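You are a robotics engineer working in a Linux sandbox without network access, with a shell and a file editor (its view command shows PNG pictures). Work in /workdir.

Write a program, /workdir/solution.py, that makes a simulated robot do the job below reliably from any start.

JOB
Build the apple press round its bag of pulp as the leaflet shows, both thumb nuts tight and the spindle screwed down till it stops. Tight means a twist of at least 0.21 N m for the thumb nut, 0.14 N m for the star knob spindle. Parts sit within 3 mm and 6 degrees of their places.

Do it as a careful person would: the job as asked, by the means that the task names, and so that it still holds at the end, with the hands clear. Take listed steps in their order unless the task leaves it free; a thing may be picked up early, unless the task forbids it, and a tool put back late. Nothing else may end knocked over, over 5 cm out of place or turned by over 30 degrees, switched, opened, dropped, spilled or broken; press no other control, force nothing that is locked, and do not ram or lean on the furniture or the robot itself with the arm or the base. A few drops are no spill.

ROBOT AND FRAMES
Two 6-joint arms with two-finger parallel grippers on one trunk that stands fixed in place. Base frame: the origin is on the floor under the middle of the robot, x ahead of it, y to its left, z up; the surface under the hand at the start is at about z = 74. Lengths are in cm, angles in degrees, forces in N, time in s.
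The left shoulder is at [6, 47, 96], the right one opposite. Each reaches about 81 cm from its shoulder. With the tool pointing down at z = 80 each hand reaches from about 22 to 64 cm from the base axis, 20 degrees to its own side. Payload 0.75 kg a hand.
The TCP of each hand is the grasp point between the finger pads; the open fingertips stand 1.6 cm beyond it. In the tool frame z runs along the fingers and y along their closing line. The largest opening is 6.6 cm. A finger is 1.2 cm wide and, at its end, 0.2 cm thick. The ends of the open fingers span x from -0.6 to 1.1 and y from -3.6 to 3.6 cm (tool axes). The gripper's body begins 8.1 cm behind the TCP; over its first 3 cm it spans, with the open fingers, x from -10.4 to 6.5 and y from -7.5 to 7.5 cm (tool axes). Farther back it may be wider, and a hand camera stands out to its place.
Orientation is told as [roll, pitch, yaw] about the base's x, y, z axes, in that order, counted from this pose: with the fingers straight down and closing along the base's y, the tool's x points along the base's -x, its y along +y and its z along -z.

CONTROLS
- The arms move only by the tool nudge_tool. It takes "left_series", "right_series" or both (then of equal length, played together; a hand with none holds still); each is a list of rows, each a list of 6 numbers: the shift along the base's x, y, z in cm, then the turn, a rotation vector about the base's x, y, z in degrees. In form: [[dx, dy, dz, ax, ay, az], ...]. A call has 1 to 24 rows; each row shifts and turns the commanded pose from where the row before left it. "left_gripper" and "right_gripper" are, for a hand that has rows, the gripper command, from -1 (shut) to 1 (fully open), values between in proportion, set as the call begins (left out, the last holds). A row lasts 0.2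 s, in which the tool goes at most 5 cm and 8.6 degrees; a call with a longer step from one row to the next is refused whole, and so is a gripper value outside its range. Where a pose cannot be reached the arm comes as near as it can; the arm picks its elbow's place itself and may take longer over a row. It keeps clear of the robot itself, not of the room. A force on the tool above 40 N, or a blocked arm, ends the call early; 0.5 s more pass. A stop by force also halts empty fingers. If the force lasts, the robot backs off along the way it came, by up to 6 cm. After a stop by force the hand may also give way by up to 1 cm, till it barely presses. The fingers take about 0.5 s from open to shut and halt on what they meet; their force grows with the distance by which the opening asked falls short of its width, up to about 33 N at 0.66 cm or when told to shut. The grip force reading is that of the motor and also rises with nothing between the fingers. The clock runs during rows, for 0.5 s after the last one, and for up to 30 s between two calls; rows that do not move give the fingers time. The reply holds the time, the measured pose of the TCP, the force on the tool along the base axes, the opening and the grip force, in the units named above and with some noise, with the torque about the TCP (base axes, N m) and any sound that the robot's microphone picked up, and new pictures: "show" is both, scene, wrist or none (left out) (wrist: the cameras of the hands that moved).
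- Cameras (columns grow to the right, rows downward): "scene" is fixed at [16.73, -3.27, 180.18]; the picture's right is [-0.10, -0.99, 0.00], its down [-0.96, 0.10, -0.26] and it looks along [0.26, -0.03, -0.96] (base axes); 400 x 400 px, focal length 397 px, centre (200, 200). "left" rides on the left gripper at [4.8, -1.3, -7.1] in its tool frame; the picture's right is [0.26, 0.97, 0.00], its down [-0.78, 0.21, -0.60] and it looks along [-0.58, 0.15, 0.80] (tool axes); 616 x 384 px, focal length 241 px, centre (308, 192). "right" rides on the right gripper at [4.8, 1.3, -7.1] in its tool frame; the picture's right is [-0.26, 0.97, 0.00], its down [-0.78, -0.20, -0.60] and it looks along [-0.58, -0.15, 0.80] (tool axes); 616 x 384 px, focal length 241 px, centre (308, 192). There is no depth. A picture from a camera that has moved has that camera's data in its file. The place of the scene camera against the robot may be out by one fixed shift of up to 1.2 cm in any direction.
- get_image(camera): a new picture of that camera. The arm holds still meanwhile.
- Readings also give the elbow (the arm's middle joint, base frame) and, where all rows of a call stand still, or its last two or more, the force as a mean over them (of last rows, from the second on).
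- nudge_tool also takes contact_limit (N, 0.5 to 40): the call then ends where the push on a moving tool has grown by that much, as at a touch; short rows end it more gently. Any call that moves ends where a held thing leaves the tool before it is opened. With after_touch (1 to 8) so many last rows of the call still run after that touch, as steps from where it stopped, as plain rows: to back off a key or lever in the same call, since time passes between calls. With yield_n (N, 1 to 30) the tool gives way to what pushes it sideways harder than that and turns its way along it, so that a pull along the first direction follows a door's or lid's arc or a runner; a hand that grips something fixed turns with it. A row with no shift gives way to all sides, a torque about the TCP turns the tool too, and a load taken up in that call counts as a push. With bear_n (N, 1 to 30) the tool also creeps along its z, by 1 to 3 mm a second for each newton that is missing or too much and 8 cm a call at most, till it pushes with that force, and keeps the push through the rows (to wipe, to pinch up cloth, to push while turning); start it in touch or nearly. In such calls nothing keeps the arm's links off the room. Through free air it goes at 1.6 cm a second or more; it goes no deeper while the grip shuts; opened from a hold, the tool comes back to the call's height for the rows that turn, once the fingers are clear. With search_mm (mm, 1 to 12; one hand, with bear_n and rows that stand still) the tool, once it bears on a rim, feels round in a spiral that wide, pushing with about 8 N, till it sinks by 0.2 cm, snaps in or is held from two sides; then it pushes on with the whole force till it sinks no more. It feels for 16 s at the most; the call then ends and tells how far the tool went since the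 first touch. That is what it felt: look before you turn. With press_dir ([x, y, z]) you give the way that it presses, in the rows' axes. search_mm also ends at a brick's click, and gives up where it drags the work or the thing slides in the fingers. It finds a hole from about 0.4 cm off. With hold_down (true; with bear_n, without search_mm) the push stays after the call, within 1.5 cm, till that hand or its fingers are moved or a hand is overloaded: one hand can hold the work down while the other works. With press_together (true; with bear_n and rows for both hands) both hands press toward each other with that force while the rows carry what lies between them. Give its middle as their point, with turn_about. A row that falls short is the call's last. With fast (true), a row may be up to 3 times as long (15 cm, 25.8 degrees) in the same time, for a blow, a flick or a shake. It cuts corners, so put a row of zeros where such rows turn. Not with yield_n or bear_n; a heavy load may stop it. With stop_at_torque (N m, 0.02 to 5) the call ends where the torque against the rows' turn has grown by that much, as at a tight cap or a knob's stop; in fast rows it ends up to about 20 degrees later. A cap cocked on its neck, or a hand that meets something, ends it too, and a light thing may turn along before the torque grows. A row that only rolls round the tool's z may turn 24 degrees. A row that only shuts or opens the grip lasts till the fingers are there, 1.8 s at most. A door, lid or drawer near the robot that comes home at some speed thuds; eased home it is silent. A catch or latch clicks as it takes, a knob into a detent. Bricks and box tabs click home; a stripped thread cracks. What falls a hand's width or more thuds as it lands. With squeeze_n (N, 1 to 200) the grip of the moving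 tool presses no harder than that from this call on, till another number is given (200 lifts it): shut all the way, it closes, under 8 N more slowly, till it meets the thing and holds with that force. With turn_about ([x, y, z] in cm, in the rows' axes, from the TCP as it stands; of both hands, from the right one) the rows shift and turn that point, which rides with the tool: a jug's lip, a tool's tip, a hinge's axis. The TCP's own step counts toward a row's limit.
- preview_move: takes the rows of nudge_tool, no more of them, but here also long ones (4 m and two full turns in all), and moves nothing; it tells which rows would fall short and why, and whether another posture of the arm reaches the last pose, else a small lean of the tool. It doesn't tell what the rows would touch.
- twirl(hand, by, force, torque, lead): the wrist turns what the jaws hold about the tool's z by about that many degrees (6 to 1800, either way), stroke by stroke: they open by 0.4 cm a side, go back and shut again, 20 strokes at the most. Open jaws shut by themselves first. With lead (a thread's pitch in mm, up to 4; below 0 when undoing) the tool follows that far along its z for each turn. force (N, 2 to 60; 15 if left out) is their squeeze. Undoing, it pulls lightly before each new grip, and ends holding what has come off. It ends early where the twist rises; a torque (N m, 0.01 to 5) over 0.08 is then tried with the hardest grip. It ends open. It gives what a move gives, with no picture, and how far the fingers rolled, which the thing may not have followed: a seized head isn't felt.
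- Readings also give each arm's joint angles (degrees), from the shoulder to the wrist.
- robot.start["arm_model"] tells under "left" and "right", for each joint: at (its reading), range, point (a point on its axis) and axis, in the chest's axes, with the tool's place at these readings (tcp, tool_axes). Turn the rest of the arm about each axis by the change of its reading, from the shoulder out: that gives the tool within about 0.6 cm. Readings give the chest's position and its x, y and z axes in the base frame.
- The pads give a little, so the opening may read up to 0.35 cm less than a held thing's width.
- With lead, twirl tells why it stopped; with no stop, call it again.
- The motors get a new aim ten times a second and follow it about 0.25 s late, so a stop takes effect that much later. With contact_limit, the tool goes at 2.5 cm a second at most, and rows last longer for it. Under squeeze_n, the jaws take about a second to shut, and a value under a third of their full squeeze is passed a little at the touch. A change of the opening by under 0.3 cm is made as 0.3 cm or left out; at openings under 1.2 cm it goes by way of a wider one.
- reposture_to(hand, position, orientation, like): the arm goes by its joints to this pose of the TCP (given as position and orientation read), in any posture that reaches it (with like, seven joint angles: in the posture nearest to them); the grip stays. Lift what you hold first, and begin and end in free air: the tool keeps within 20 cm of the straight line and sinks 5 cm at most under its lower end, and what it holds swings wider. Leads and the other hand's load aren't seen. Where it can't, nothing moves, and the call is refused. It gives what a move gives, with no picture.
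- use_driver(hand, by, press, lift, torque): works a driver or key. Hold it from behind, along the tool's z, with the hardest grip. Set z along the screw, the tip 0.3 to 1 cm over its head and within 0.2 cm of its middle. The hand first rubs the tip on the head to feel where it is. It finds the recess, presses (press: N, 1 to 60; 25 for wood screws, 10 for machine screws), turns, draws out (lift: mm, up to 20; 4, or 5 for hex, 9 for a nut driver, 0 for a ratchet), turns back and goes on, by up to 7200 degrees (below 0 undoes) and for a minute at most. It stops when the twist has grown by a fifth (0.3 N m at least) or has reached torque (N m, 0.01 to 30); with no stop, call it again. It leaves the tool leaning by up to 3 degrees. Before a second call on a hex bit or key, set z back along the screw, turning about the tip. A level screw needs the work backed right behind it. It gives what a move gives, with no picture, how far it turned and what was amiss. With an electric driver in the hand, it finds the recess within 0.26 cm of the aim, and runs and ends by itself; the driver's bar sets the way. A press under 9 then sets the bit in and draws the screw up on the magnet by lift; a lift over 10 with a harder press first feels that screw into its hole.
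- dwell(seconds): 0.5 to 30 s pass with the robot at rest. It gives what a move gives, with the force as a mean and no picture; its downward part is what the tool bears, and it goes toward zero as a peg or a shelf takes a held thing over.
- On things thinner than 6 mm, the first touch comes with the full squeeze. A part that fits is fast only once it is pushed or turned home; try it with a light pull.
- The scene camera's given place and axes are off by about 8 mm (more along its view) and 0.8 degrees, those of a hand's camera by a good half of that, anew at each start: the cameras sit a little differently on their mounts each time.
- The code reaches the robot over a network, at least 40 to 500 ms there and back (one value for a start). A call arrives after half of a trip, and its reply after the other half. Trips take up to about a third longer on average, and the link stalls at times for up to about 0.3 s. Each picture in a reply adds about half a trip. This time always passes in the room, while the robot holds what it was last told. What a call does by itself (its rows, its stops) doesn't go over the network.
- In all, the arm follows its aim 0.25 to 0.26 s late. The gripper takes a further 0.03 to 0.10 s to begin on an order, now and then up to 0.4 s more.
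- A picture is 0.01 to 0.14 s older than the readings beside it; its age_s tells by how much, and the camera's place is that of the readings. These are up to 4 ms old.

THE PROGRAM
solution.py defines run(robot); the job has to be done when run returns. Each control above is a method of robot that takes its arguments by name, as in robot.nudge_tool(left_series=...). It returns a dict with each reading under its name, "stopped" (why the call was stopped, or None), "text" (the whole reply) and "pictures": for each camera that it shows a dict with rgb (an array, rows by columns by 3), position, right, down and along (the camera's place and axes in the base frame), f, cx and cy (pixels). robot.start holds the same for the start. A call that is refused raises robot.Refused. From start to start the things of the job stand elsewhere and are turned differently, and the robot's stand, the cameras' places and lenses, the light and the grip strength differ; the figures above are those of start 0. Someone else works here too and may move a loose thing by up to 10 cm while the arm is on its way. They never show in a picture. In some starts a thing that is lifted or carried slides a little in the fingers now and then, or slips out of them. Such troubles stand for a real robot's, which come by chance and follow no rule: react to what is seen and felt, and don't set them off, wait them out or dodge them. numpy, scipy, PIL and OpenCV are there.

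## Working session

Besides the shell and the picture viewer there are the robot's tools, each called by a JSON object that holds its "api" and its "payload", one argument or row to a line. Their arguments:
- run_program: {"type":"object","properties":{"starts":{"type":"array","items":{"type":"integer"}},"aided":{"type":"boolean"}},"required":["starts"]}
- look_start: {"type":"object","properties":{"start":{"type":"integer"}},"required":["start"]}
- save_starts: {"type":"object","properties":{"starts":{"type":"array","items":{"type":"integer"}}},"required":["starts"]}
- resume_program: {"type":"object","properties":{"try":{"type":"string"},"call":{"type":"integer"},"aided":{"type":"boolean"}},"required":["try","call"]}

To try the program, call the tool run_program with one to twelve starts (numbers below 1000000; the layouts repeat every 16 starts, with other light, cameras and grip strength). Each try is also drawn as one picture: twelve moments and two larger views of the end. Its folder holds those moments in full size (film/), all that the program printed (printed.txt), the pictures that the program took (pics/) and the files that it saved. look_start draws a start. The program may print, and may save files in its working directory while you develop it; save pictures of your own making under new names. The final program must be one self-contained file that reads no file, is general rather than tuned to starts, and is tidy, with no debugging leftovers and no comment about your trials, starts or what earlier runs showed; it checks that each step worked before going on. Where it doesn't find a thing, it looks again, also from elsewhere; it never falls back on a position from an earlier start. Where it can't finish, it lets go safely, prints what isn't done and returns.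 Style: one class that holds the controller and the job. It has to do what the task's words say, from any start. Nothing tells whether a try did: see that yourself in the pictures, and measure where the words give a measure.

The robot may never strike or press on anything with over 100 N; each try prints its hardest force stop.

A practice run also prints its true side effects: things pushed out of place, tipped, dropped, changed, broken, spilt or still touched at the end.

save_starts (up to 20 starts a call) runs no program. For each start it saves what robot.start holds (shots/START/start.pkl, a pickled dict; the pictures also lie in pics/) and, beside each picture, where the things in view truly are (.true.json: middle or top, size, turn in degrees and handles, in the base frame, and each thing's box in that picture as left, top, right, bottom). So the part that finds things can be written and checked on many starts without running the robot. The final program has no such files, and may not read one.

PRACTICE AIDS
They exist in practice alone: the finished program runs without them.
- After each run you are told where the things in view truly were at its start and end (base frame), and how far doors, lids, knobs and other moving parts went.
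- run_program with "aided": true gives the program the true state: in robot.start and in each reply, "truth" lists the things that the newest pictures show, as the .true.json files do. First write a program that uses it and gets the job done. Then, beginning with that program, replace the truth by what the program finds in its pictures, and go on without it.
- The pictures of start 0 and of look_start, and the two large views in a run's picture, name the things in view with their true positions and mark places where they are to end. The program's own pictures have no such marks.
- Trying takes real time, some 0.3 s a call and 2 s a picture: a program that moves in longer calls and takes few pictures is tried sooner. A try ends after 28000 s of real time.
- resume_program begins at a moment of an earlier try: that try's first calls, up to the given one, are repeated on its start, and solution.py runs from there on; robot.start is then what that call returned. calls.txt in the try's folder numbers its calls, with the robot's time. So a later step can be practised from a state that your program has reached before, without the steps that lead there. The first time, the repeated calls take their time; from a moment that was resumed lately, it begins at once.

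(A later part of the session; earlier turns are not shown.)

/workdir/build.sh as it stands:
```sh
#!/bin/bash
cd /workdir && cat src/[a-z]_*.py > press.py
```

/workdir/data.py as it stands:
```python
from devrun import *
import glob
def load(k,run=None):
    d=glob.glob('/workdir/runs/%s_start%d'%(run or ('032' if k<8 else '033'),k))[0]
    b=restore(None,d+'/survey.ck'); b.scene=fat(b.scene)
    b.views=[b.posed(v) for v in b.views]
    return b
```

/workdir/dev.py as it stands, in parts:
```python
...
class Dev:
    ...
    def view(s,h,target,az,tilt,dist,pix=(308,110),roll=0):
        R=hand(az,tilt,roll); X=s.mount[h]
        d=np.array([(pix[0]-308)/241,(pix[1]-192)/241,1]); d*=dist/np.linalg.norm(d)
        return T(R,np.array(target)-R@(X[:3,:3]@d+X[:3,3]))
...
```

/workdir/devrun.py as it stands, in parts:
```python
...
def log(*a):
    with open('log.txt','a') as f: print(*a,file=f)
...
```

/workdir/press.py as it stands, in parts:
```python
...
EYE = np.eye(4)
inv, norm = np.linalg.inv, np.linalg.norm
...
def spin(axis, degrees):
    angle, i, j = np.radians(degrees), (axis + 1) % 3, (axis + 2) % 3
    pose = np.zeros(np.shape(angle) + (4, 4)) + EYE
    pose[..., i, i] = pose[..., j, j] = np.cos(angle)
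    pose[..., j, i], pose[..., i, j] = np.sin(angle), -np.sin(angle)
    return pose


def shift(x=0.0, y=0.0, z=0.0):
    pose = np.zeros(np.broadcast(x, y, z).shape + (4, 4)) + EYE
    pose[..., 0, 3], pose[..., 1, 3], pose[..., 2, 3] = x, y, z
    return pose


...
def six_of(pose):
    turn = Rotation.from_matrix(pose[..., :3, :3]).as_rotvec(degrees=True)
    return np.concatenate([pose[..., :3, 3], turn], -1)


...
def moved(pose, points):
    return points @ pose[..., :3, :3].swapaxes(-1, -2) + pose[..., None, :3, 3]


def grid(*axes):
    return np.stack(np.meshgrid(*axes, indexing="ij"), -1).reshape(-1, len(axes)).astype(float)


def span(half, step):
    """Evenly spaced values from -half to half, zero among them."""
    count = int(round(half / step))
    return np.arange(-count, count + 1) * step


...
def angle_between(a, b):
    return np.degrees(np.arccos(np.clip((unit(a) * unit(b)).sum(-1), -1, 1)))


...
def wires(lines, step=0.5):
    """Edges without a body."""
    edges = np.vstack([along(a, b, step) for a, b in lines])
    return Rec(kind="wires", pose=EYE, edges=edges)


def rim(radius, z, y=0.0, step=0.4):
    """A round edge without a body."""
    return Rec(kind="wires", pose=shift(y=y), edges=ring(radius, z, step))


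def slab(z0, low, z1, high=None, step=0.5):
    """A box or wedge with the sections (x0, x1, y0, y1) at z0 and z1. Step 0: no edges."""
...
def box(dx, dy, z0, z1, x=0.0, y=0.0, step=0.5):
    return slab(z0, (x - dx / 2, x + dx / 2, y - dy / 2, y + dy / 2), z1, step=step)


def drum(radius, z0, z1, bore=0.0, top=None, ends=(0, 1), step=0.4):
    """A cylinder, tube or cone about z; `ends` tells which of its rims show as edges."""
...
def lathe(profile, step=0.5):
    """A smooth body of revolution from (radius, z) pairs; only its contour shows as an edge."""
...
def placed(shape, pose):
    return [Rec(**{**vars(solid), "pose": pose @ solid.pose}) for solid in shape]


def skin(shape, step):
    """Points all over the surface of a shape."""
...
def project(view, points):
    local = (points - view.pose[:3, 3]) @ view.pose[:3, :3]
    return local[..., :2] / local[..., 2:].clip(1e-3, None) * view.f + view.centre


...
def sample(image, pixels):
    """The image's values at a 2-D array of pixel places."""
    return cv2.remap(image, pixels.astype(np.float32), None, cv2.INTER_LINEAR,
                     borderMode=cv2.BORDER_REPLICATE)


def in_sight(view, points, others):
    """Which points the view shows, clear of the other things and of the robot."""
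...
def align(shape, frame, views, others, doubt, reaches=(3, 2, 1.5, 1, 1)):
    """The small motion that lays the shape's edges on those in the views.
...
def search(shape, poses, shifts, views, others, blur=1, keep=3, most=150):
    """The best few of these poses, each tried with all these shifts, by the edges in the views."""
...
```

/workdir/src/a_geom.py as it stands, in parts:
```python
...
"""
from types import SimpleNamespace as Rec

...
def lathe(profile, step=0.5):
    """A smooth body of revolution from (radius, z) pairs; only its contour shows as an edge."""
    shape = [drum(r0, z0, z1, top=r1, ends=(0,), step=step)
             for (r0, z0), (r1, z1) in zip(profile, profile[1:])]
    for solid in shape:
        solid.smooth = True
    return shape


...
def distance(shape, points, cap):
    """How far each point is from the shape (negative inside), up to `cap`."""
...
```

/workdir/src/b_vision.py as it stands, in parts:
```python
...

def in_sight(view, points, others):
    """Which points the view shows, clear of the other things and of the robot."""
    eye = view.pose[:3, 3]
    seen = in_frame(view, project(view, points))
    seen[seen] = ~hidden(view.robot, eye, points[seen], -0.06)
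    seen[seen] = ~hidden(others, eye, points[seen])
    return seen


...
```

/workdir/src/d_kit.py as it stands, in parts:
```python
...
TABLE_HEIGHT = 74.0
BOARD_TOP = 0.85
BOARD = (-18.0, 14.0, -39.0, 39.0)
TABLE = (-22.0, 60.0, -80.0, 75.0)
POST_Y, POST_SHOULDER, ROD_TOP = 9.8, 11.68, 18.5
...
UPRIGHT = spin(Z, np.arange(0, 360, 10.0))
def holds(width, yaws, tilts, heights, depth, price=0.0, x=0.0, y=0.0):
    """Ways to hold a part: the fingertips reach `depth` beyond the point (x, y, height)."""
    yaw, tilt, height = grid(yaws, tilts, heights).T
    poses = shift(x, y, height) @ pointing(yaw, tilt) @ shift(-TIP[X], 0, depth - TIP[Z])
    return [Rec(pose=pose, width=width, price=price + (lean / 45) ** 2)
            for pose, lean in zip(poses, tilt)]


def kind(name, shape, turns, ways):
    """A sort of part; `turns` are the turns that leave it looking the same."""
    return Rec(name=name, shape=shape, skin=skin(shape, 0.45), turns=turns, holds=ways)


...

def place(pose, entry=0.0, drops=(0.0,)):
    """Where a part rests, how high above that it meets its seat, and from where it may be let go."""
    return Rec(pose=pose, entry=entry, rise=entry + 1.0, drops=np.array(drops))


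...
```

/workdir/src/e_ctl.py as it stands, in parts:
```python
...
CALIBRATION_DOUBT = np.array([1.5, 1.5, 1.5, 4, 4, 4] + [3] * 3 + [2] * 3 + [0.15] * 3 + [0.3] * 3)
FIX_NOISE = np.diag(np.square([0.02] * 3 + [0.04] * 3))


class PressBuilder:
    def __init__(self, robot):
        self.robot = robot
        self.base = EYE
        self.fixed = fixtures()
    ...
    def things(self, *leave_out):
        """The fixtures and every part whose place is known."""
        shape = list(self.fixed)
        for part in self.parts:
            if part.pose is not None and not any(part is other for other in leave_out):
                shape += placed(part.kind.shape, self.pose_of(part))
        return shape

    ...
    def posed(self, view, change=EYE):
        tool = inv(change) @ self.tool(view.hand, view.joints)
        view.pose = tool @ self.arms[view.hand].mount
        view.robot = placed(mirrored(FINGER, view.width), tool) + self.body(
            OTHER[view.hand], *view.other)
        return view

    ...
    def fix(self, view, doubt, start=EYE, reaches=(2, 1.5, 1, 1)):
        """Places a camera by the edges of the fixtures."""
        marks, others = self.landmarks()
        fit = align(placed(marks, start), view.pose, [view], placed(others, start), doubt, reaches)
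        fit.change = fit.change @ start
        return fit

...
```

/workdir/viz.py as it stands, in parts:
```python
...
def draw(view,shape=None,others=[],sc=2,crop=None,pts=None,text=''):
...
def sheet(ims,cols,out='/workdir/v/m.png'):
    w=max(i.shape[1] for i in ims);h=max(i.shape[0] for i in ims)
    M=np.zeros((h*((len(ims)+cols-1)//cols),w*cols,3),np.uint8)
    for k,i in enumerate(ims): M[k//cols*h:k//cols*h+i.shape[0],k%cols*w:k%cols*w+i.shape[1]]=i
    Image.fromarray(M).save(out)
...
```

```bash
cd /workdir && python - <<'EOF'
s=open('src/d_kit.py').read()
a=s.index('def kind(name'); b=s.index('def place(pose')
new='''def kind(name, shape, turns, ways, lies, tint, spot):
    """A sort of part.

    `turns` leave it looking the same. `lies` are the tilts that it may rest at, each with a step
    for its headings. `tint` is its colour against the board's (brightness, red over green, green
    over blue) with the spread of that. `spot` is the height and the radii of the patch that shows it.
    """
    points, rests = skin(shape, 0.45), []
    for tilt, headings in lies:
        pose = spin(Y, tilt) @ shift(z=-spot[0])
        rests += list(spin(Z, np.array(headings)) @ shift(z=-moved(pose, points)[:, Z].min()) @ pose)
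    return Rec(name=name, shape=shape, skin=points, turns=turns, holds=ways, rests=np.array(rests),
               tint=np.reshape(tint, (2, 3)), core=np.array([0, 0, spot[0]]), radii=spot[1:])


STANDING = (0, [0])
STAVE = kind("stave", [box(0.98, 2.37, 0, 8.5, step=0.3)],
             np.vstack([UPRIGHT[::18], shift(z=8.5) @ spin(X, 180) @ UPRIGHT[::18]]),
             holds(0.98, [90], span(60, 6), [7.5], 0.7) + holds(2.37, [0], span(78, 6), [7.5], 0.6, 0.3)
             + holds(2.37, [0], span(60, 6), [7.95], 0.4, 0.8)
             + holds(2.56, [-22.5, 22.5], span(54, 6), [7.5], 0.5, 1.5)
             + holds(2.56, [-22.5, 22.5], span(54, 6), [7.95], 0.4, 2.0),
             [(0, range(0, 180, 15)), (90, range(0, 180, 6))],
             (0.4, 0.3, 0.28, 0.3, 0.06, 0.08), (4.25, 0, 1.0))
HOOP = kind("hoop", [drum(6.43, 1.4, 1.8, bore=4.66, ends=[1]), rim(6.48, 0),
                     drum(6.48, 0, 1.7, bore=6.1, step=0)], UPRIGHT,
            holds(1.82, [0], span(36, 6), [1.2], 0.6, y=5.57)
            + holds(1.82, [0], span(36, 6), [1.2], 0.6, y=-5.57),
            [STANDING], (0.3, 0.07, 0.0, 0.5, 0.05, 0.06), (0.9, 4.8, 6.4))
BAG = kind("bag", lathe([(3.7, 0), (4.2, 0.7), (4.2, 4.9), (3.3, 5.6), (1.0, 6.0)])
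           + [drum(0.95, 6.0, 8.05, top=1.285, ends=[1])], UPRIGHT,
           holds(2.35, [0], span(66, 6), [7.2], 0.6),
           [STANDING, (11, range(0, 360, 90)), (90, range(0, 360, 20))],
           (0.2, 0.17, 0.36, 0.35, 0.06, 0.08), (3.0, 0, 3.8))
PLATE = kind("plate", [drum(4.28, 0, 1.48), drum(1.99, 1.48, 3.87, ends=[1])], UPRIGHT,
             holds(4.0, [0], span(42, 6), [3.1], 0.7),
             [STANDING], (0.2, 0.33, 0.36, 0.35, 0.07, 0.1), (1.0, 2.2, 4.0))
SLEEVE = kind("sleeve", [drum(0.87, 0, 3.59, bore=0.42, step=0.25)],
              np.vstack([UPRIGHT, shift(z=3.59) @ spin(X, 180) @ UPRIGHT]),
              holds(1.76, [0], span(78, 6), [2.3], 0.45),
              [STANDING, (90, range(0, 180, 12))], (-0.8, 0.05, 0.0, 0.35, 0.1, 0.1), (1.8, 0, 0.7))
BEAM = kind("beam", [box(3.18, 22.58, 0, 1.58)] + [
    rim(r, 1.58, y, 0.25) for y, r in ((-POST_Y, 0.43), (0, 0.62), (POST_Y, 0.43))], UPRIGHT[::18],
    holds(3.2, [90], span(42, 6), [0.9], 0.55),
    [(0, range(0, 180, 2))], (-0.2, 0.9, 0.0, 0.4, 0.25, 0.15), (0.8, 0, 11))
NUT = kind("nut", [drum(1.455, 0.62, 1.7, bore=0.37, step=0.25),
                   drum(0.79, 0, 0.62, ends=[0], step=0.25)], UPRIGHT,
           holds(2.95, [0], span(78, 6), [1.15], 0.5),
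           [STANDING, (180, [0])] + [(tilt, range(0, 360, 24)) for tilt in (30, 60, 90)],
           (-0.2, 0.3, 1.1, 0.6, 0.2, 0.35), (1.1, 0, 1.1))
SPINDLE = kind("spindle", [drum(0.47, 0, 5.2, ends=[0], step=0.25), drum(1.08, 5.2, 6.2, ends=[0]),
                           drum(2.1, 6.2, 7.7)], UPRIGHT,
               holds(4.3, [0], span(78, 6), [6.95], 0.6),
               [(180, [0])] + [(tilt, range(0, 360, 8)) for tilt in (90, 76)],
               (-0.7, 0.07, 0.0, 0.35, 0.1, 0.1), (6.8, 0, 1.4))
LEAFLET = [(0, -21, 0.3), (0, 21, 0.3), (14.2, 21, 26.4), (14.2, -21, 26.4)]


def on_board(points):
    return ((points[..., :2] > BOARD[::2]) & (points[..., :2] < BOARD[1::2])).all(-1)


'''
s=s[:a]+new+s[b:]
open('src/d_kit.py','w').write(s)
EOF
cat > src/f_find.py <<'EOF'

    # -- finding the parts

    def tints(self, view, things):
        """The colours that a view shows just over the table, against the board's (NaN: hidden)."""
        eye = view.pose[:3, 3]
        hits = CELLS + (CELLS - eye) * (0.85 / (eye[Z] - CELLS[:, Z:]))
        seen = (norm(CELLS - eye, axis=1) < 48) & (hits[:, X] > TABLE[0])
        seen[seen] = in_sight(view, hits[seen], things)
        if seen.sum() < 200:
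            return np.full((2, len(CELLS), 3), np.nan)
        pixels = project(view, CELLS).reshape(*CELL_GRID, 2)
        colour = np.log(sample(view.rgb, pixels) + 8).reshape(-1, 3) @ TINT_AXES
        ground = WOOD * ~on_board(hits)[:, None]
        light = colour - ground
        usual = np.median(light[seen], 0)
        levels = ((light - usual) * 100 * seen[:, None] + 128).clip(0, 255).astype(np.uint8)
        light = usual + (cv2.medianBlur(levels.reshape(*CELL_GRID, 3), 45).reshape(-1, 3) - 128.0) / 100
        return np.where(seen[:, None], [colour - light, ground], np.nan)

    def seeds(self, kind, tints, count):
        """The places on the table whose colour is most like that of this sort of part."""
        colour, ground = np.moveaxis(tints, 1, 0)
        own = np.exp(-0.5 * (((colour - kind.tint[0]) / kind.tint[1]) ** 2).sum(-1))
        bare = np.exp(-0.5 * (((colour - ground) / (0.15, 0.05, 0.06)) ** 2).sum(-1))
        votes = own / (own + 3 * bare + 0.05)
        radius = norm(grid(span(12, CELL), span(12, CELL)), axis=1).reshape(61, 61)
        patch = ((radius >= kind.radii[0]) & (radius <= kind.radii[1])).astype(float)
        looks = np.isfinite(votes).sum(0)
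        score, weight = [cv2.filter2D(one.reshape(CELL_GRID) / (looks.reshape(CELL_GRID) + 0.5), -1,
                                      patch / patch.sum(), borderType=cv2.BORDER_CONSTANT).ravel()
                         for one in (np.nansum(votes, 0), looks)]
        score, found = score / (0.3 + 0.7 * weight), []
        for _ in range(count):
            best = score.argmax()
            if score[best] > 0.1 * min(1, 3 / kind.radii[1]):
                found.append((CELLS[best] - (0, 0, 0.9), score[best]))
            score[norm(CELLS - CELLS[best], axis=1) < 2.2] = 0
        return found

    def fit_near(self, kind, spot, views, others, reach):
        """The best fit of a sort of part that rests in any of its ways near a spot."""
        core = spot + (0, 0, 1.2)
        points = core + grid(*[(-1, 1)] * 2, (0, 1))
        worth = [in_sight(view, points, others).mean() / norm(view.pose[:3, 3] - core) for view in views]
        views = [views[k] for k in np.argsort(worth)[:-6:-1] if worth[k] > 0]
        level = on_board(spot + grid(*[(-2, 2)] * 2, [0])) * BOARD_TOP - spot[Z]
        shifts = grid(span(reach, reach / 9), span(reach, reach / 9), np.unique(level))
        fits = []
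        for start in search(kind.shape, shift(*spot) @ kind.rests, shifts, views, others, 1, 5, 60):
            frame = shift(*moved(start, kind.core[None])[0])
            fit = align(placed(kind.shape, start), frame, views, others, [0.3] * 3 + [6] * 3,
                        (3, 2, 1.5, 1, 1))
            fit.pose, fit.views = fit.change @ start, views
            fits.append(fit)
        return max(fits, key=lambda fit: fit.share)

    def identify(self, part, views):
        """Seeks a part in these views. Tells whether it is found."""
        kind, others = part.kind, self.things(part)
        tints, best = np.array([self.tints(view, others[2:]) for view in views]), None
        for spot, score in self.seeds(kind, tints, 4):
            fit = self.fit_near(kind, spot, views, others, 1.2 + 0.2 * kind.radii[1])
            fit.worth = fit.share + 0.3 * score
            log("  seed", kind.name, spot, round(score, 2), round(fit.share, 2), fit.count, len(fit.views), fit.pose[:3, 3], fit.pose[:3, 2])  #dbg
            if best is None or fit.worth > best.worth:
                best = fit
            if best.worth > 0.9:
                break
        if best is None or best.worth < 0.6:
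            return False
        part.pose, part.fit = best.pose, best
        return True

    def find_leaflet(self, views):
        """Adds the leaflet's easel to the things to keep clear of; if unsure, with ample room."""
        edges, others = [wires(zip(LEAFLET, LEAFLET[1:] + LEAFLET[:1]), 1.0)], self.things()
        points = grid([20, 33], [-18, 18], [3, 22])
        views = sorted(views, key=lambda view: -in_sight(view, points, others).sum())[:8]
        starts = search(edges, shift(21) @ spin(Z, span(30, 1.5)), grid(span(6, 0.3), span(18, 0.4), [0]),
                        views, others, 2, 3, 60)
        fits = [align(placed(edges, start), start, views, others, [1, 1, 0.1, 0.3, 0.3, 2],
                      (5, 4, 3, 2, 1, 1)) for start in starts]
        fit, start = max(zip(fits, starts), key=lambda pair: pair[0].share)
        log("leaflet", six_of(fit.change @ start), round(fit.share, 2))  #dbg
        pose, half = (fit.change @ start, 21.3) if fit.share > 0.5 else (shift(15.5), 36)
        self.fixed += placed([slab(0, (-0.5, 19, -half, half), 27, (14, 16, -half, half), step=0)], pose)
EOF
python - <<'EOF'
s=open('/workdir/src/e_ctl.py').read()
s=s.replace('''FIX_NOISE = np.diag(np.square([0.02] * 3 + [0.04] * 3))
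''','''FIX_NOISE = np.diag(np.square([0.02] * 3 + [0.04] * 3))
CELL, CELL_GRID = 0.4, (116, 290)
CELLS = grid(-21.6 + CELL * np.arange(CELL_GRID[0]), -58 + CELL * np.arange(CELL_GRID[1]), [0.9])
CELLS[:, Z] += BOARD_TOP * on_board(CELLS)
TINT_AXES = np.array([[1 / 3, 1, 0], [1 / 3, -1, 1], [1 / 3, 0, -1]])
WOOD = np.array([0.09, 0.32, 0.31])
''')
if not s.endswith('\n'): s+='\n'
open('/workdir/src/e_ctl.py','w').write(s)
EOF
./build.sh; cat > t13.py <<'EOF'
from data import *
import io
press.log=lambda *a: print(*a) if '-v' in sys.argv else None
ims=[]
for k in [int(a) for a in sys.argv[1:] if a[0]!='-']:
    b=load(k); t=time.time()
    for v in b.views:
        f=b.fix(v,[.08]*3+[.12]*3)
        if f.share>.4 and f.count>60: b.posed(v,f.change)
    b.find_leaflet(b.views); out=[]
    for K in (BAG,HOOP,SPINDLE,SLEEVE,SLEEVE,NUT,NUT):
        p=Rec(kind=K,pose=None,steady=False); b.parts.append(p); ok=b.identify(p,b.views)
        if ok:
            c=moved(p.pose,K.core[None])[0]; v=p.fit.views[0]; r=max(3,norm(K.skin-K.core,axis=1).max()*1.2)
            ims.append(draw(v,placed(K.shape,p.pose),b.things(p),sc=min(8,95/(r*241/((c-v.pose[:3,3])@v.pose[:3,2]))),crop=(c,95),text='%d %.2f %.2f t%d'%(k,p.fit.share,p.fit.worth,angle_between(p.pose[:3,2],EYE[2,:3]))))
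        else: ims.append(np.zeros((190,190,3),np.uint8))
    print(k,round(time.time()-t,1))
    pickle.dump([(p.kind.name,p.pose) for p in b.parts[12:]],open('v/found%d.pkl'%k,'wb'))
sheet(ims,7,'/workdir/v/m%s.png'%os.environ.get('O',''))
EOF
python -W ignore t13.py 0 1 11 -v
```

```text
leaflet [20.4   4.83  0.2  -0.11 -0.32 11.19] 0.83
  seed bag [ -6.8  -36.4    0.85] 0.85 0.59 384 5 [ -6.87 -36.23   0.85] [0.   0.01 1.  ]
  seed bag [ -6.8  -38.8    0.85] 0.76 0.44 381 5 [ -6.62 -36.6    0.37] [-0.03 -0.03  1.  ]
  seed bag [ -4.8  -37.6    0.85] 0.72 0.59 384 5 [ -6.87 -36.24   0.85] [0.   0.01 1.  ]
  seed bag [ -8.8  -37.6    0.85] 0.66 0.58 408 5 [ -6.85 -36.27   0.85] [0.   0.01 1.  ]
  seed hoop [-15.6  -22.     0.85] 0.5 0.73 760 5 [-15.51 -21.89   0.87] [-0. -0.  1.]
  seed hoop [-16.   -24.4    0.85] 0.4 0.76 864 5 [-15.5  -21.86   0.88] [-0.01 -0.01  1.  ]
  seed hoop [-17.6  -20.8    0.85] 0.36 0.79 756 5 [-15.55 -21.9    0.78] [ 0.01 -0.    1.  ]
  seed hoop [-15.6  -19.6    0.85] 0.34 0.73 760 5 [-15.51 -21.89   0.87] [-0. -0.  1.]
  seed spindle [  0.   -36.4    0.85] 0.82 0.54 482 5 [  5.38 -38.46   2.92] [-1.    0.08  0.01]
  seed spindle [-20.4   5.6   0. ] 0.76 0.4 221 5 [-21.45  12.33   0.48] [ 0.2  -0.96  0.22]
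  seed spindle [-8.8  -2.4   0.85] 0.72 0.38 281 5 [-1.17 -1.29  2.92] [-0.93 -0.36  0.  ]
  seed spindle [-16.8   20.     0.85] 0.71 0.32 299 5 [-18.61  27.23   0.68] [ 0.13 -0.97  0.22]
  seed sleeve [-20.4   5.6   0. ] 0.91 0.79 245 5 [-18.58   5.67   0.81] [-1.    0.04  0.  ]
  seed sleeve [-8.8  -1.6   0.85] 0.91 0.48 236 5 [-11.37  -0.86   1.45] [0.99 0.06 0.12]
  seed sleeve [  0.   -36.4    0.85] 0.91 0.46 161 5 [ -0.16 -36.94   1.64] [ 0.39  0.92 -0.04]
  seed sleeve [  8.8  -34.     0.85] 0.87 0.56 117 5 [  9.38 -36.69   1.6 ] [0.04 1.   0.02]
  seed sleeve [  8.4  -20.8    0.85] 0.87 0.56 182 5 [  6.84 -19.54   1.84] [ 1.   -0.08  0.06]
  seed nut [23.6 48.   0. ] 0.86 0.58 395 5 [24.17 48.95  0.42] [0.6  0.12 0.79]
  seed nut [21.2 48.4  0. ] 0.85 0.52 366 5 [21.95 48.26  0.34] [-0.52 -0.01  0.85]
  seed nut [23.2 50.4  0. ] 0.85 0.52 356 5 [22.58 49.97  0.59] [0.73 0.28 0.62]
  seed nut [12.4  31.2   0.85] 0.84 0.76 279 5 [12.21 31.55  0.85] [-0.04 -0.02  1.  ]
  seed nut [23.6 48.   0. ] 0.86 0.58 395 5 [24.17 48.95  0.42] [0.6  0.12 0.79]
  seed nut [21.2 48.4  0. ] 0.85 0.52 366 5 [21.95 48.26  0.34] [-0.52 -0.01  0.85]
  seed nut [23.2 50.4  0. ] 0.85 0.52 356 5 [22.58 49.97  0.59] [0.73 0.28 0.62]
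  seed nut [22.4 56.8  0. ] 0.83 0.51 427 5 [21.64 55.66  1.75] [ 0.28  0.96 -0.03]
0 21.2
leaflet [20.85  3.63  0.14 -0.08 -0.66 -2.77] 0.76
  seed bag [-10.8  -36.     0.85] 0.84 0.67 384 5 [-11.12 -36.     0.84] [-0.01  0.    1.  ]
  seed hoop [ -9.2  -21.6    0.85] 0.58 0.79 684 5 [ -9.31 -21.55   0.75] [-0. -0.  1.]
  seed spindle [  1.2  -37.2    0.85] 0.8 0.6 528 5 [  7.47 -34.75   2.83] [-0.79 -0.61  0.01]
  seed spindle [-8.8  -2.    0.85] 0.74 0.45 353 5 [-7.62  6.26  2.88] [-0.11 -0.99 -0.01]
  seed spindle [  8.4  -21.6    0.85] 0.7 0.34 306 5 [  9.49 -26.66   2.79] [-0.04  1.   -0.01]
  seed spindle [-14.    18.     0.85] 0.68 0.19 492 5 [-18.07  23.86   3.  ] [ 0.52 -0.85 -0.03]
  seed sleeve [-8.   -3.2   0.85] 0.91 0.43 186 5 [-7.35 -4.4   1.65] [-0.31  0.95  0.01]
  seed sleeve [  0.4  -36.8    0.85] 0.88 0.54 203 5 [  1.31 -37.85   0.88] [-0.06 -0.    1.  ]
  seed sleeve [  8.8  -34.     0.85] 0.87 0.53 60 5 [ 10.77 -35.83   1.54] [-0.51  0.86  0.  ]
  seed sleeve [  8.4  -20.8    0.85] 0.86 0.52 162 5 [ 10.46 -20.28   2.2 ] [-0.98  0.19 -0.11]
  seed sleeve [-8.   -3.2   0.85] 0.91 0.43 186 5 [-7.35 -4.4   1.65] [-0.31  0.95  0.01]
  seed sleeve [  8.8  -34.     0.85] 0.87 0.53 60 5 [ 10.77 -35.83   1.54] [-0.51  0.86  0.  ]
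  seed sleeve [  8.4  -20.8    0.85] 0.86 0.52 162 5 [ 10.46 -20.28   2.2 ] [-0.98  0.19 -0.11]
  seed sleeve [  8.8  -29.6    0.85] 0.86 0.5 100 5 [  9.43 -31.85   1.48] [0.16 0.98 0.12]
  seed nut [-17.2   23.2    0.85] 0.89 0.73 326 5 [-17.71  23.16   0.82] [0.06 0.01 1.  ]
  seed nut [22.8 47.6  0. ] 0.86 0.48 324 5 [25.2  46.3   0.97] [-0.88  0.14  0.46]
  seed nut [22.4 50.   0. ] 0.84 0.45 378 5 [21.39 49.25  0.1 ] [ 0.12 -0.53  0.84]
  seed nut [-15.2   32.     0.85] 0.79 0.81 389 5 [-15.04  31.92   0.83] [0.   0.02 1.  ]
1 18.6
leaflet [20.16 -7.65  0.18 -0.04 -0.13 -8.39] 0.8
  seed bag [-13.2  -37.6    0.85] 0.84 0.71 257 5 [-13.2  -37.91   0.89] [-0.01  0.    1.  ]
  seed hoop [ -9.2  -21.2    0.85] 0.5 0.75 724 5 [ -9.33 -21.61   0.72] [-0.    0.01  1.  ]
  seed spindle [ 11.2 -44.8   0. ] 0.75 0.6 517 5 [ 14.22 -49.12   2.08] [-0.65  0.76  0.01]
  seed spindle [-8.8  -2.    0.85] 0.71 0.52 254 5 [-0.96 -1.43  2.66] [-0.96 -0.26  0.02]
  seed spindle [-1.2  26.8   0.85] 0.69 0.31 352 5 [ 0.13 27.49  8.54] [-0.01 -0.03 -1.  ]
  seed spindle [ -2.4  -18.8    0.85] 0.69 0.32 495 5 [  1.14 -14.44   3.12] [-0.69 -0.72 -0.07]
  seed sleeve [-8.4  -2.4   0.85] 0.91 0.44 180 5 [-7.42 -4.28  1.72] [-0.29  0.96  0.07]
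  seed sleeve [-10.    26.4    0.85] 0.88 0.42 214 5 [-8.63 26.16  1.76] [-0.15  0.99 -0.01]
  seed sleeve [-10.    32.8    0.85] 0.87 0.48 108 5 [-9.28 33.43  0.86] [ 0.03 -0.05  1.  ]
  seed sleeve [-1.6  26.8   0.85] 0.86 0.51 261 5 [-0.42 26.28  1.7 ] [ 0.1   0.99 -0.09]
  seed sleeve [-8.4  -2.4   0.85] 0.91 0.44 180 5 [-7.42 -4.28  1.72] [-0.29  0.96  0.07]
  seed sleeve [-10.    26.4    0.85] 0.88 0.42 214 5 [-8.63 26.16  1.76] [-0.15  0.99 -0.01]
  seed sleeve [-10.    32.8    0.85] 0.87 0.48 108 5 [-9.28 33.43  0.86] [ 0.03 -0.05  1.  ]
  seed sleeve [-5.6  21.2   0.85] 0.85 0.83 303 5 [-5.08 21.54  0.91] [-0.01 -0.01  1.  ]
  seed nut [15.2 23.6  0. ] 0.87 0.63 326 5 [14.11 24.04  0.87] [ 0.83 -0.01  0.56]
  seed nut [23.6 48.4  0. ] 0.86 0.58 447 5 [24.43 47.6   0.64] [0.47 0.19 0.86]
  seed nut [21.2 48.4  0. ] 0.85 0.48 367 5 [22.11 48.38  0.3 ] [-0.58 -0.14  0.8 ]
  seed nut [22.4 56.8  0. ] 0.85 0.54 362 5 [22.36 58.03  1.  ] [-0.16 -0.85  0.5 ]
  seed nut [23.6 48.4  0. ] 0.86 0.58 447 5 [24.43 47.6   0.64] [0.47 0.19 0.86]
  seed nut [21.2 48.4  0. ] 0.85 0.48 367 5 [22.11 48.38  0.3 ] [-0.58 -0.14  0.8 ]
  seed nut [22.4 56.8  0. ] 0.85 0.54 362 5 [22.36 58.03  1.  ] [-0.16 -0.85  0.5 ]
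  seed nut [23.2 50.8  0. ] 0.84 0.51 401 5 [22.53 49.19  0.98] [0.72 0.3  0.62]
11 21.2
```

View /workdir/v/m.png

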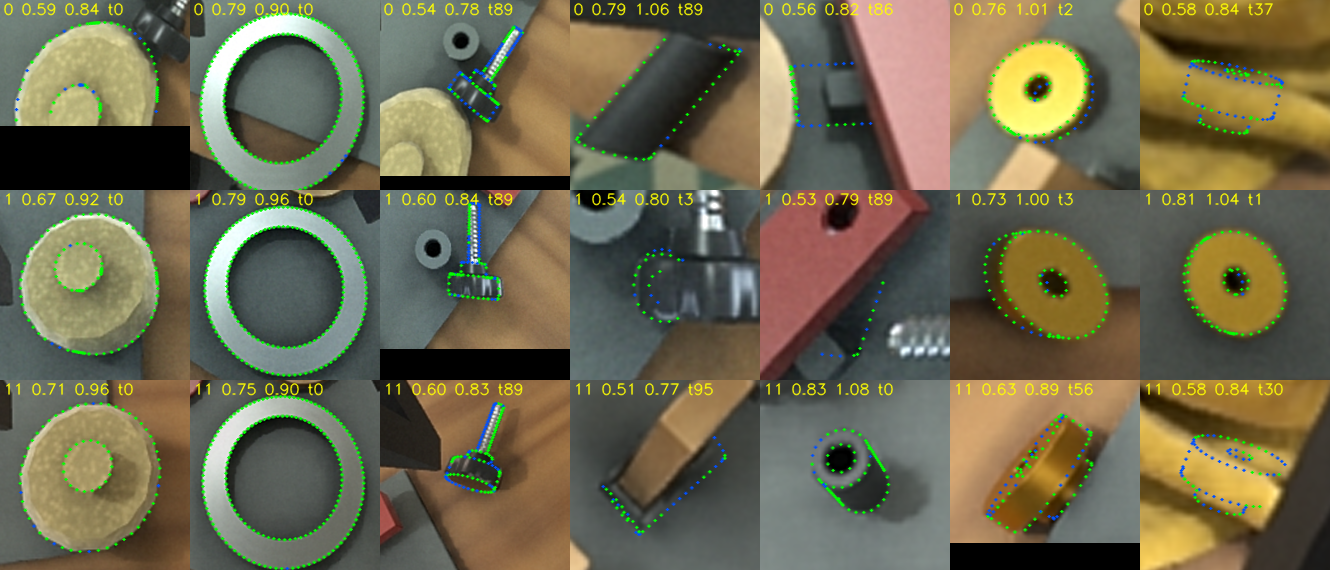

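```bash
cd /workdir && python - <<'EOF'
s=open('src/f_find.py').read()
a=s.index('    def tints'); b=s.index('    def find_leaflet')
new='''    def lay_out(self, view, things):
        """Adds to a view the colours just over the table, of the ground there and of the light."""
        eye = view.pose[:3, 3]
        hits = CELLS + (CELLS - eye) * (PROBE / (eye[Z] - CELLS[:, Z:]))
        view.seen = (norm(CELLS - eye, axis=1) < 48) & (hits[:, X] > TABLE[0])
        view.seen[view.seen] = in_sight(view, hits[view.seen], things)
        view.colour = tint_at(view, CELLS.reshape(*CELL_GRID, 3)).reshape(-1, 3)
        view.ground = WOOD * ~on_board(hits)[:, None]
        light = view.colour - view.ground
        usual = np.median(light[view.seen], 0) if view.seen.any() else 0
        levels = ((light - usual) * 100 * view.seen[:, None] + 128).clip(0, 255).astype(np.uint8)
        view.light = usual - 1.28 + cv2.medianBlur(levels.reshape(*CELL_GRID, 3), 45).reshape(-1, 3) / 100

    def seeds(self, kind, views, others):
        """The free places on the table whose colour is most like that of this sort of part."""
        votes = sum(view.seen * likeness(kind, view.colour - view.light, view.ground) for view in views)
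        looks = sum(view.seen for view in views)
        radius = norm(grid(span(12, CELL), span(12, CELL)), axis=1).reshape(61, 61)
        patch = ((radius >= kind.radii[0]) & (radius <= kind.radii[1])).astype(float)
        score, weight = [cv2.filter2D((one / (looks + 0.3)).reshape(CELL_GRID), -1, patch / patch.sum(),
                                      borderType=cv2.BORDER_CONSTANT).ravel() for one in (votes, looks)]
        score *= (distance(others, CELLS, 1) > 0.7) / (0.3 + 0.7 * weight)
        least = max(0.4 * score.max(), 0.1 * min(1, 3 / kind.radii[1]))
        while score.max() > least:
            best = score.argmax()
            score[norm(CELLS - CELLS[best], axis=1) < 2.4] = 0
            yield CELLS[best] - (0, 0, PROBE)

    def fit_near(self, kind, spot, views, others):
        """The best fit of a sort of part that rests in any of its ways near a spot."""
        core, reach = spot + (0, 0, PROBE), 1.2 + 0.2 * kind.radii[1]
        points = core + grid(*[(-1, 1)] * 2, (0, 1))
        worth = [in_sight(view, points, others).mean() / norm(view.pose[:3, 3] - core) for view in views]
        views = [views[k] for k in np.argsort(worth)[:-6:-1] if worth[k] > 0]
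        level = on_board(spot + grid(*[(-2, 2)] * 2, [0])) * BOARD_TOP - spot[Z]
        shifts = grid(span(reach, reach / 9), span(reach, reach / 9), np.unique(level))
        fits, cell = [], norm(CELLS - core, axis=1).argmin()
        for start in search(kind.shape, shift(*spot) @ kind.rests, shifts, views, others, 1, 5, 60):
            frame = shift(*moved(start, kind.core[None])[0])
            fit = align(placed(kind.shape, start), frame, views, others, [0.3] * 3 + [6] * 3,
                        (3, 2, 1.5, 1, 1))
            fit.pose, fit.views = fit.change @ start, views
            body = moved(fit.pose, kind.body)
            tints = [tint_at(view, body[None])[0, in_sight(view, body, others)] - view.light[cell]
                     for view in views]
            fit.tints = np.vstack(tints + [np.zeros((1, 3))])
            fit.colour = likeness(kind, fit.tints, WOOD * ~on_board(spot)).mean()
            sunk = -distance(others, moved(fit.pose, kind.skin), 1).min()
            fit.worth = fit.share + 0.3 * fit.colour - 0.3 * max(abs(sunk) - 0.3, 0)
            fits.append(fit)
        return max(fits, key=lambda fit: fit.worth)

    def identify(self, part, views):
        """Seeks a part in these views. Tells whether it is found."""
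        kind, others, best = part.kind, self.things(part), None
        for view in views:
            self.lay_out(view, others[2:])
        for spot in islice(self.seeds(kind, views, others[2:]), 8):
            fit = self.fit_near(kind, spot, views, others)
            log("  seed", kind.name, spot, round(fit.worth, 2), round(fit.share, 2), round(fit.colour, 2), fit.count, len(fit.views), fit.pose[:3, 3], fit.pose[:3, 2])  #dbg
            if best is None or fit.worth > best.worth:
                best = fit
            if best.worth > 0.85:
                break
        if best is None or best.worth < 0.6:
            return False
        part.pose, part.fit = best.pose, best
        return True

'''
s=s[:a]+new+s[b:]
open('src/f_find.py','w').write(s)
s=open('src/e_ctl.py').read()
s=s.replace("CELL, CELL_GRID = 0.4, (116, 290)","CELL, CELL_GRID, PROBE = 0.4, (116, 290), 1.0").replace("np.arange(CELL_GRID[1]), [0.9])","np.arange(CELL_GRID[1]), [PROBE])")
s=s.replace('''TINT_AXES = np.array([[1 / 3, 1, 0], [1 / 3, -1, 1], [1 / 3, 0, -1]])
WOOD = np.array([0.09, 0.32, 0.31])
''','')
open('src/e_ctl.py','w').write(s)
s=open('src/b_vision.py').read()
s=s.replace('''def in_sight(view''','''def tint_at(view, points):
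    """Brightness, red over green and green over blue, as logarithms, at a 2-D array of points."""
    return np.log(sample(view.rgb, project(view, points)) + 8) @ [[1 / 3, 1, 0], [1 / 3, -1, 1], [1 / 3, 0, -1]]


def likeness(kind, tints, ground):
    """How likely these tints show this sort of part and not the ground, in light or in shade."""
    own = np.exp(-0.5 * (((tints - kind.tint[0]) / kind.tint[1]) ** 2).sum(-1))
    bare = np.exp(-0.5 * (((tints - ground + (0.1, 0, 0)) / (0.22, 0.05, 0.06)) ** 2).sum(-1))
    return own / (own + 3 * bare + 0.1)


def in_sight(view''')
open('src/b_vision.py','w').write(s)
s=open('src/a_geom.py').read()
s=s.replace("from types import","from itertools import islice\nfrom types import")
open('src/a_geom.py','w').write(s)
s=open('src/d_kit.py').read()
s=s.replace('''BOARD_TOP = 0.85
''','''BOARD_TOP = 0.85
WOOD = np.array([0.09, 0.32, 0.31])
''')
s=s.replace('''    return Rec(name=name, shape=shape, skin=points,''','''    body = points[abs(points[:, Z] - spot[0]) < spot[2] + 0.6]
    body = body[::len(body) // 200 + 1] * (0.85, 0.85, 1)
    return Rec(name=name, shape=shape, skin=points, body=body,''').replace("radii=spot[1:])","radii=spot[1:])")
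s=s.replace('''    return shape
''','''    return shape + [box(26, 28, 0, 8, 33, 57 * side, step=0) for side in (-1, 1)]
''') if False else s
i=s.rindex("    return shape")
s=s[:i]+'''    cloths = [box(26, 28, 0, 8, 32, 57, step=0), box(24, 28, 0, 8, 34, -59, step=0)]
    return shape + cloths
'''
open('src/d_kit.py','w').write(s)
s=open('t13.py').read()
s=s.replace("        if ok:\n","        if ok:\n            print(' ',K.name,'w %.2f s %.2f c %.2f'%(p.fit.worth,p.fit.share,p.fit.colour),np.median(p.fit.tints,0),np.diff(np.percentile(p.fit.tints,[16,84],axis=0),axis=0)[0]/2,p.pose[:3,3],p.pose[:3,2])\n")
open('t13.py','w').write(s)
EOF
./build.sh; export OMP_NUM_THREADS=1 OPENBLAS_NUM_THREADS=1; (O=1 python -W ignore t13.py 0 1 2 3 4 5 6 7 > v/o1.txt 2>&1 &  O=2 python -W ignore t13.py 8 9 10 11 12 13 14 15 > v/o2.txt 2>&1; wait); grep -h -v "^ " v/o1.txt v/o2.txt | tr '\n' ';'; for K in sleeve nut; do grep -h "  $K" v/o1.txt v/o2.txt | cut -c1-72 | head -12; done;  for K in bag hoop spindle; do grep -h "  $K" v/o1.txt v/o2.txt | cut -c1-72 | head -5; done
```

```text
0 25.7;1 24.0;2 21.9;3 22.0;4 23.6;5 22.7;6 23.6;7 23.7;8 12.9;9 22.4;10 19.6;11 22.5;12 21.5;13 22.7;14 22.6;15 22.0;  sleeve w 1.03 s 0.79 c 0.79 [-0.73  0.06 -0.  ] [0.26 0.06 0.06] [-18.
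  sleeve w 0.97 s 0.77 c 0.65 [-0.95  0.05  0.01] [0.37 0.05 0.05] [-16.
  sleeve w 0.95 s 0.75 c 0.68 [-0.89  0.02 -0.03] [0.39 0.02 0.03] [-13.
  sleeve w 1.00 s 0.78 c 0.74 [-1.02  0.03 -0.03] [0.29 0.02 0.03] [ 4.4
  sleeve w 1.03 s 0.83 c 0.66 [-0.74  0.04 -0.01] [0.36 0.03 0.04] [-4.2
  sleeve w 0.96 s 0.81 c 0.50 [-1.06  0.07  0.07] [0.45 0.12 0.16] [13.5
  sleeve w 1.15 s 0.93 c 0.73 [-0.92  0.06  0.  ] [0.16 0.05 0.04] [13.5
  sleeve w 0.96 s 0.73 c 0.78 [-0.97  0.04  0.01] [0.24 0.02 0.03] [-14.
  sleeve w 1.02 s 0.78 c 0.82 [-0.61  0.05 -0.01] [0.29 0.05 0.04] [-18.
  sleeve w 0.61 s 0.51 c 0.62 [-0.65  0.01 -0.01] [0.24 0.05 0.02] [  6.
  sleeve w 0.98 s 0.77 c 0.70 [-0.41  0.1   0.04] [0.23 0.07 0.05] [15.0
  sleeve w 1.06 s 0.84 c 0.71 [-0.93  0.02  0.01] [0.34 0.03 0.03] [-13.
  nut w 0.98 s 0.76 c 0.74 [-0.1   0.28  0.76] [0.58 0.07 0.22] [12.21 3
  nut w 0.97 s 0.80 c 0.56 [-0.39  0.34  0.64] [0.76 0.21 0.42] [-15.67 
  nut w 0.99 s 0.75 c 0.82 [-0.34  0.27  0.93] [0.41 0.03 0.16] [-17.71 
  nut w 1.03 s 0.81 c 0.74 [-0.52  0.26  0.82] [0.46 0.04 0.26] [-15.04 
  nut w 1.04 s 0.80 c 0.80 [-0.42  0.26  0.95] [0.31 0.02 0.2 ] [-16.15 
  nut w 0.97 s 0.78 c 0.64 [-0.19  0.26  0.89] [0.66 0.24 0.4 ] [ 5.74 4
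  nut w 1.01 s 0.78 c 0.77 [-0.56  0.29  1.  ] [0.34 0.05 0.2 ] [-18.01 
  nut w 0.95 s 0.73 c 0.73 [-0.34  0.26  0.85] [0.36 0.05 0.3 ] [-15.02 
  nut w 1.01 s 0.78 c 0.78 [-0.12  0.26  0.89] [0.55 0.04 0.19] [-12.84 
  nut w 1.01 s 0.78 c 0.75 [-0.45  0.26  0.84] [0.45 0.04 0.27] [-15.06 
  nut w 1.04 s 0.81 c 0.77 [-0.13  0.26  0.93] [0.46 0.04 0.22] [-15.92 
  nut w 0.98 s 0.80 c 0.60 [0.19 0.2  0.81] [0.65 0.11 0.48] [-4.03 16.2
  bag w 0.84 s 0.61 c 0.78 [0.21 0.15 0.3 ] [0.18 0.01 0.04] [ -6.86 -36
  bag w 0.89 s 0.67 c 0.75 [0.27 0.14 0.3 ] [0.18 0.01 0.05] [-11.12 -36
  bag w 0.91 s 0.68 c 0.76 [0.36 0.16 0.3 ] [0.17 0.03 0.05] [ -9.37 -33
  bag w 0.90 s 0.68 c 0.72 [0.32 0.15 0.3 ] [0.2  0.02 0.05] [-10.67 -43
  bag w 0.95 s 0.72 c 0.79 [0.24 0.15 0.29] [0.15 0.01 0.04] [-11.09 -36
  hoop w 0.87 s 0.76 c 0.37 [0.06 0.04 0.02] [0.6  0.05 0.04] [-15.5  -2
  hoop w 0.91 s 0.79 c 0.42 [ 0.28  0.01 -0.01] [0.49 0.02 0.01] [ -9.31
  hoop w 0.86 s 0.76 c 0.32 [ 0.23 -0.   -0.01] [0.58 0.03 0.05] [ -9.41
  hoop w 0.80 s 0.68 c 0.40 [0.12 0.03 0.01] [0.56 0.03 0.04] [ -9.3  -2
  hoop w 0.99 s 0.84 c 0.47 [0.29 0.03 0.  ] [0.65 0.03 0.02] [-14.24 -2
  spindle w 0.69 s 0.55 c 0.48 [-0.54  0.05 -0.01] [0.42 0.05 0.07] [  5
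  spindle w 0.85 s 0.66 c 0.60 [-0.46  0.05 -0.  ] [0.42 0.1  0.09] [  7
  spindle w 0.74 s 0.57 c 0.59 [-0.53  0.03  0.  ] [0.22 0.16 0.16] [ -2
  spindle w 0.70 s 0.51 c 0.62 [-0.48  0.07  0.01] [0.39 0.08 0.08] [ -0
  spindle w 0.75 s 0.57 c 0.60 [-0.47  0.06 -0.  ] [0.38 0.1  0.09] [  8
```

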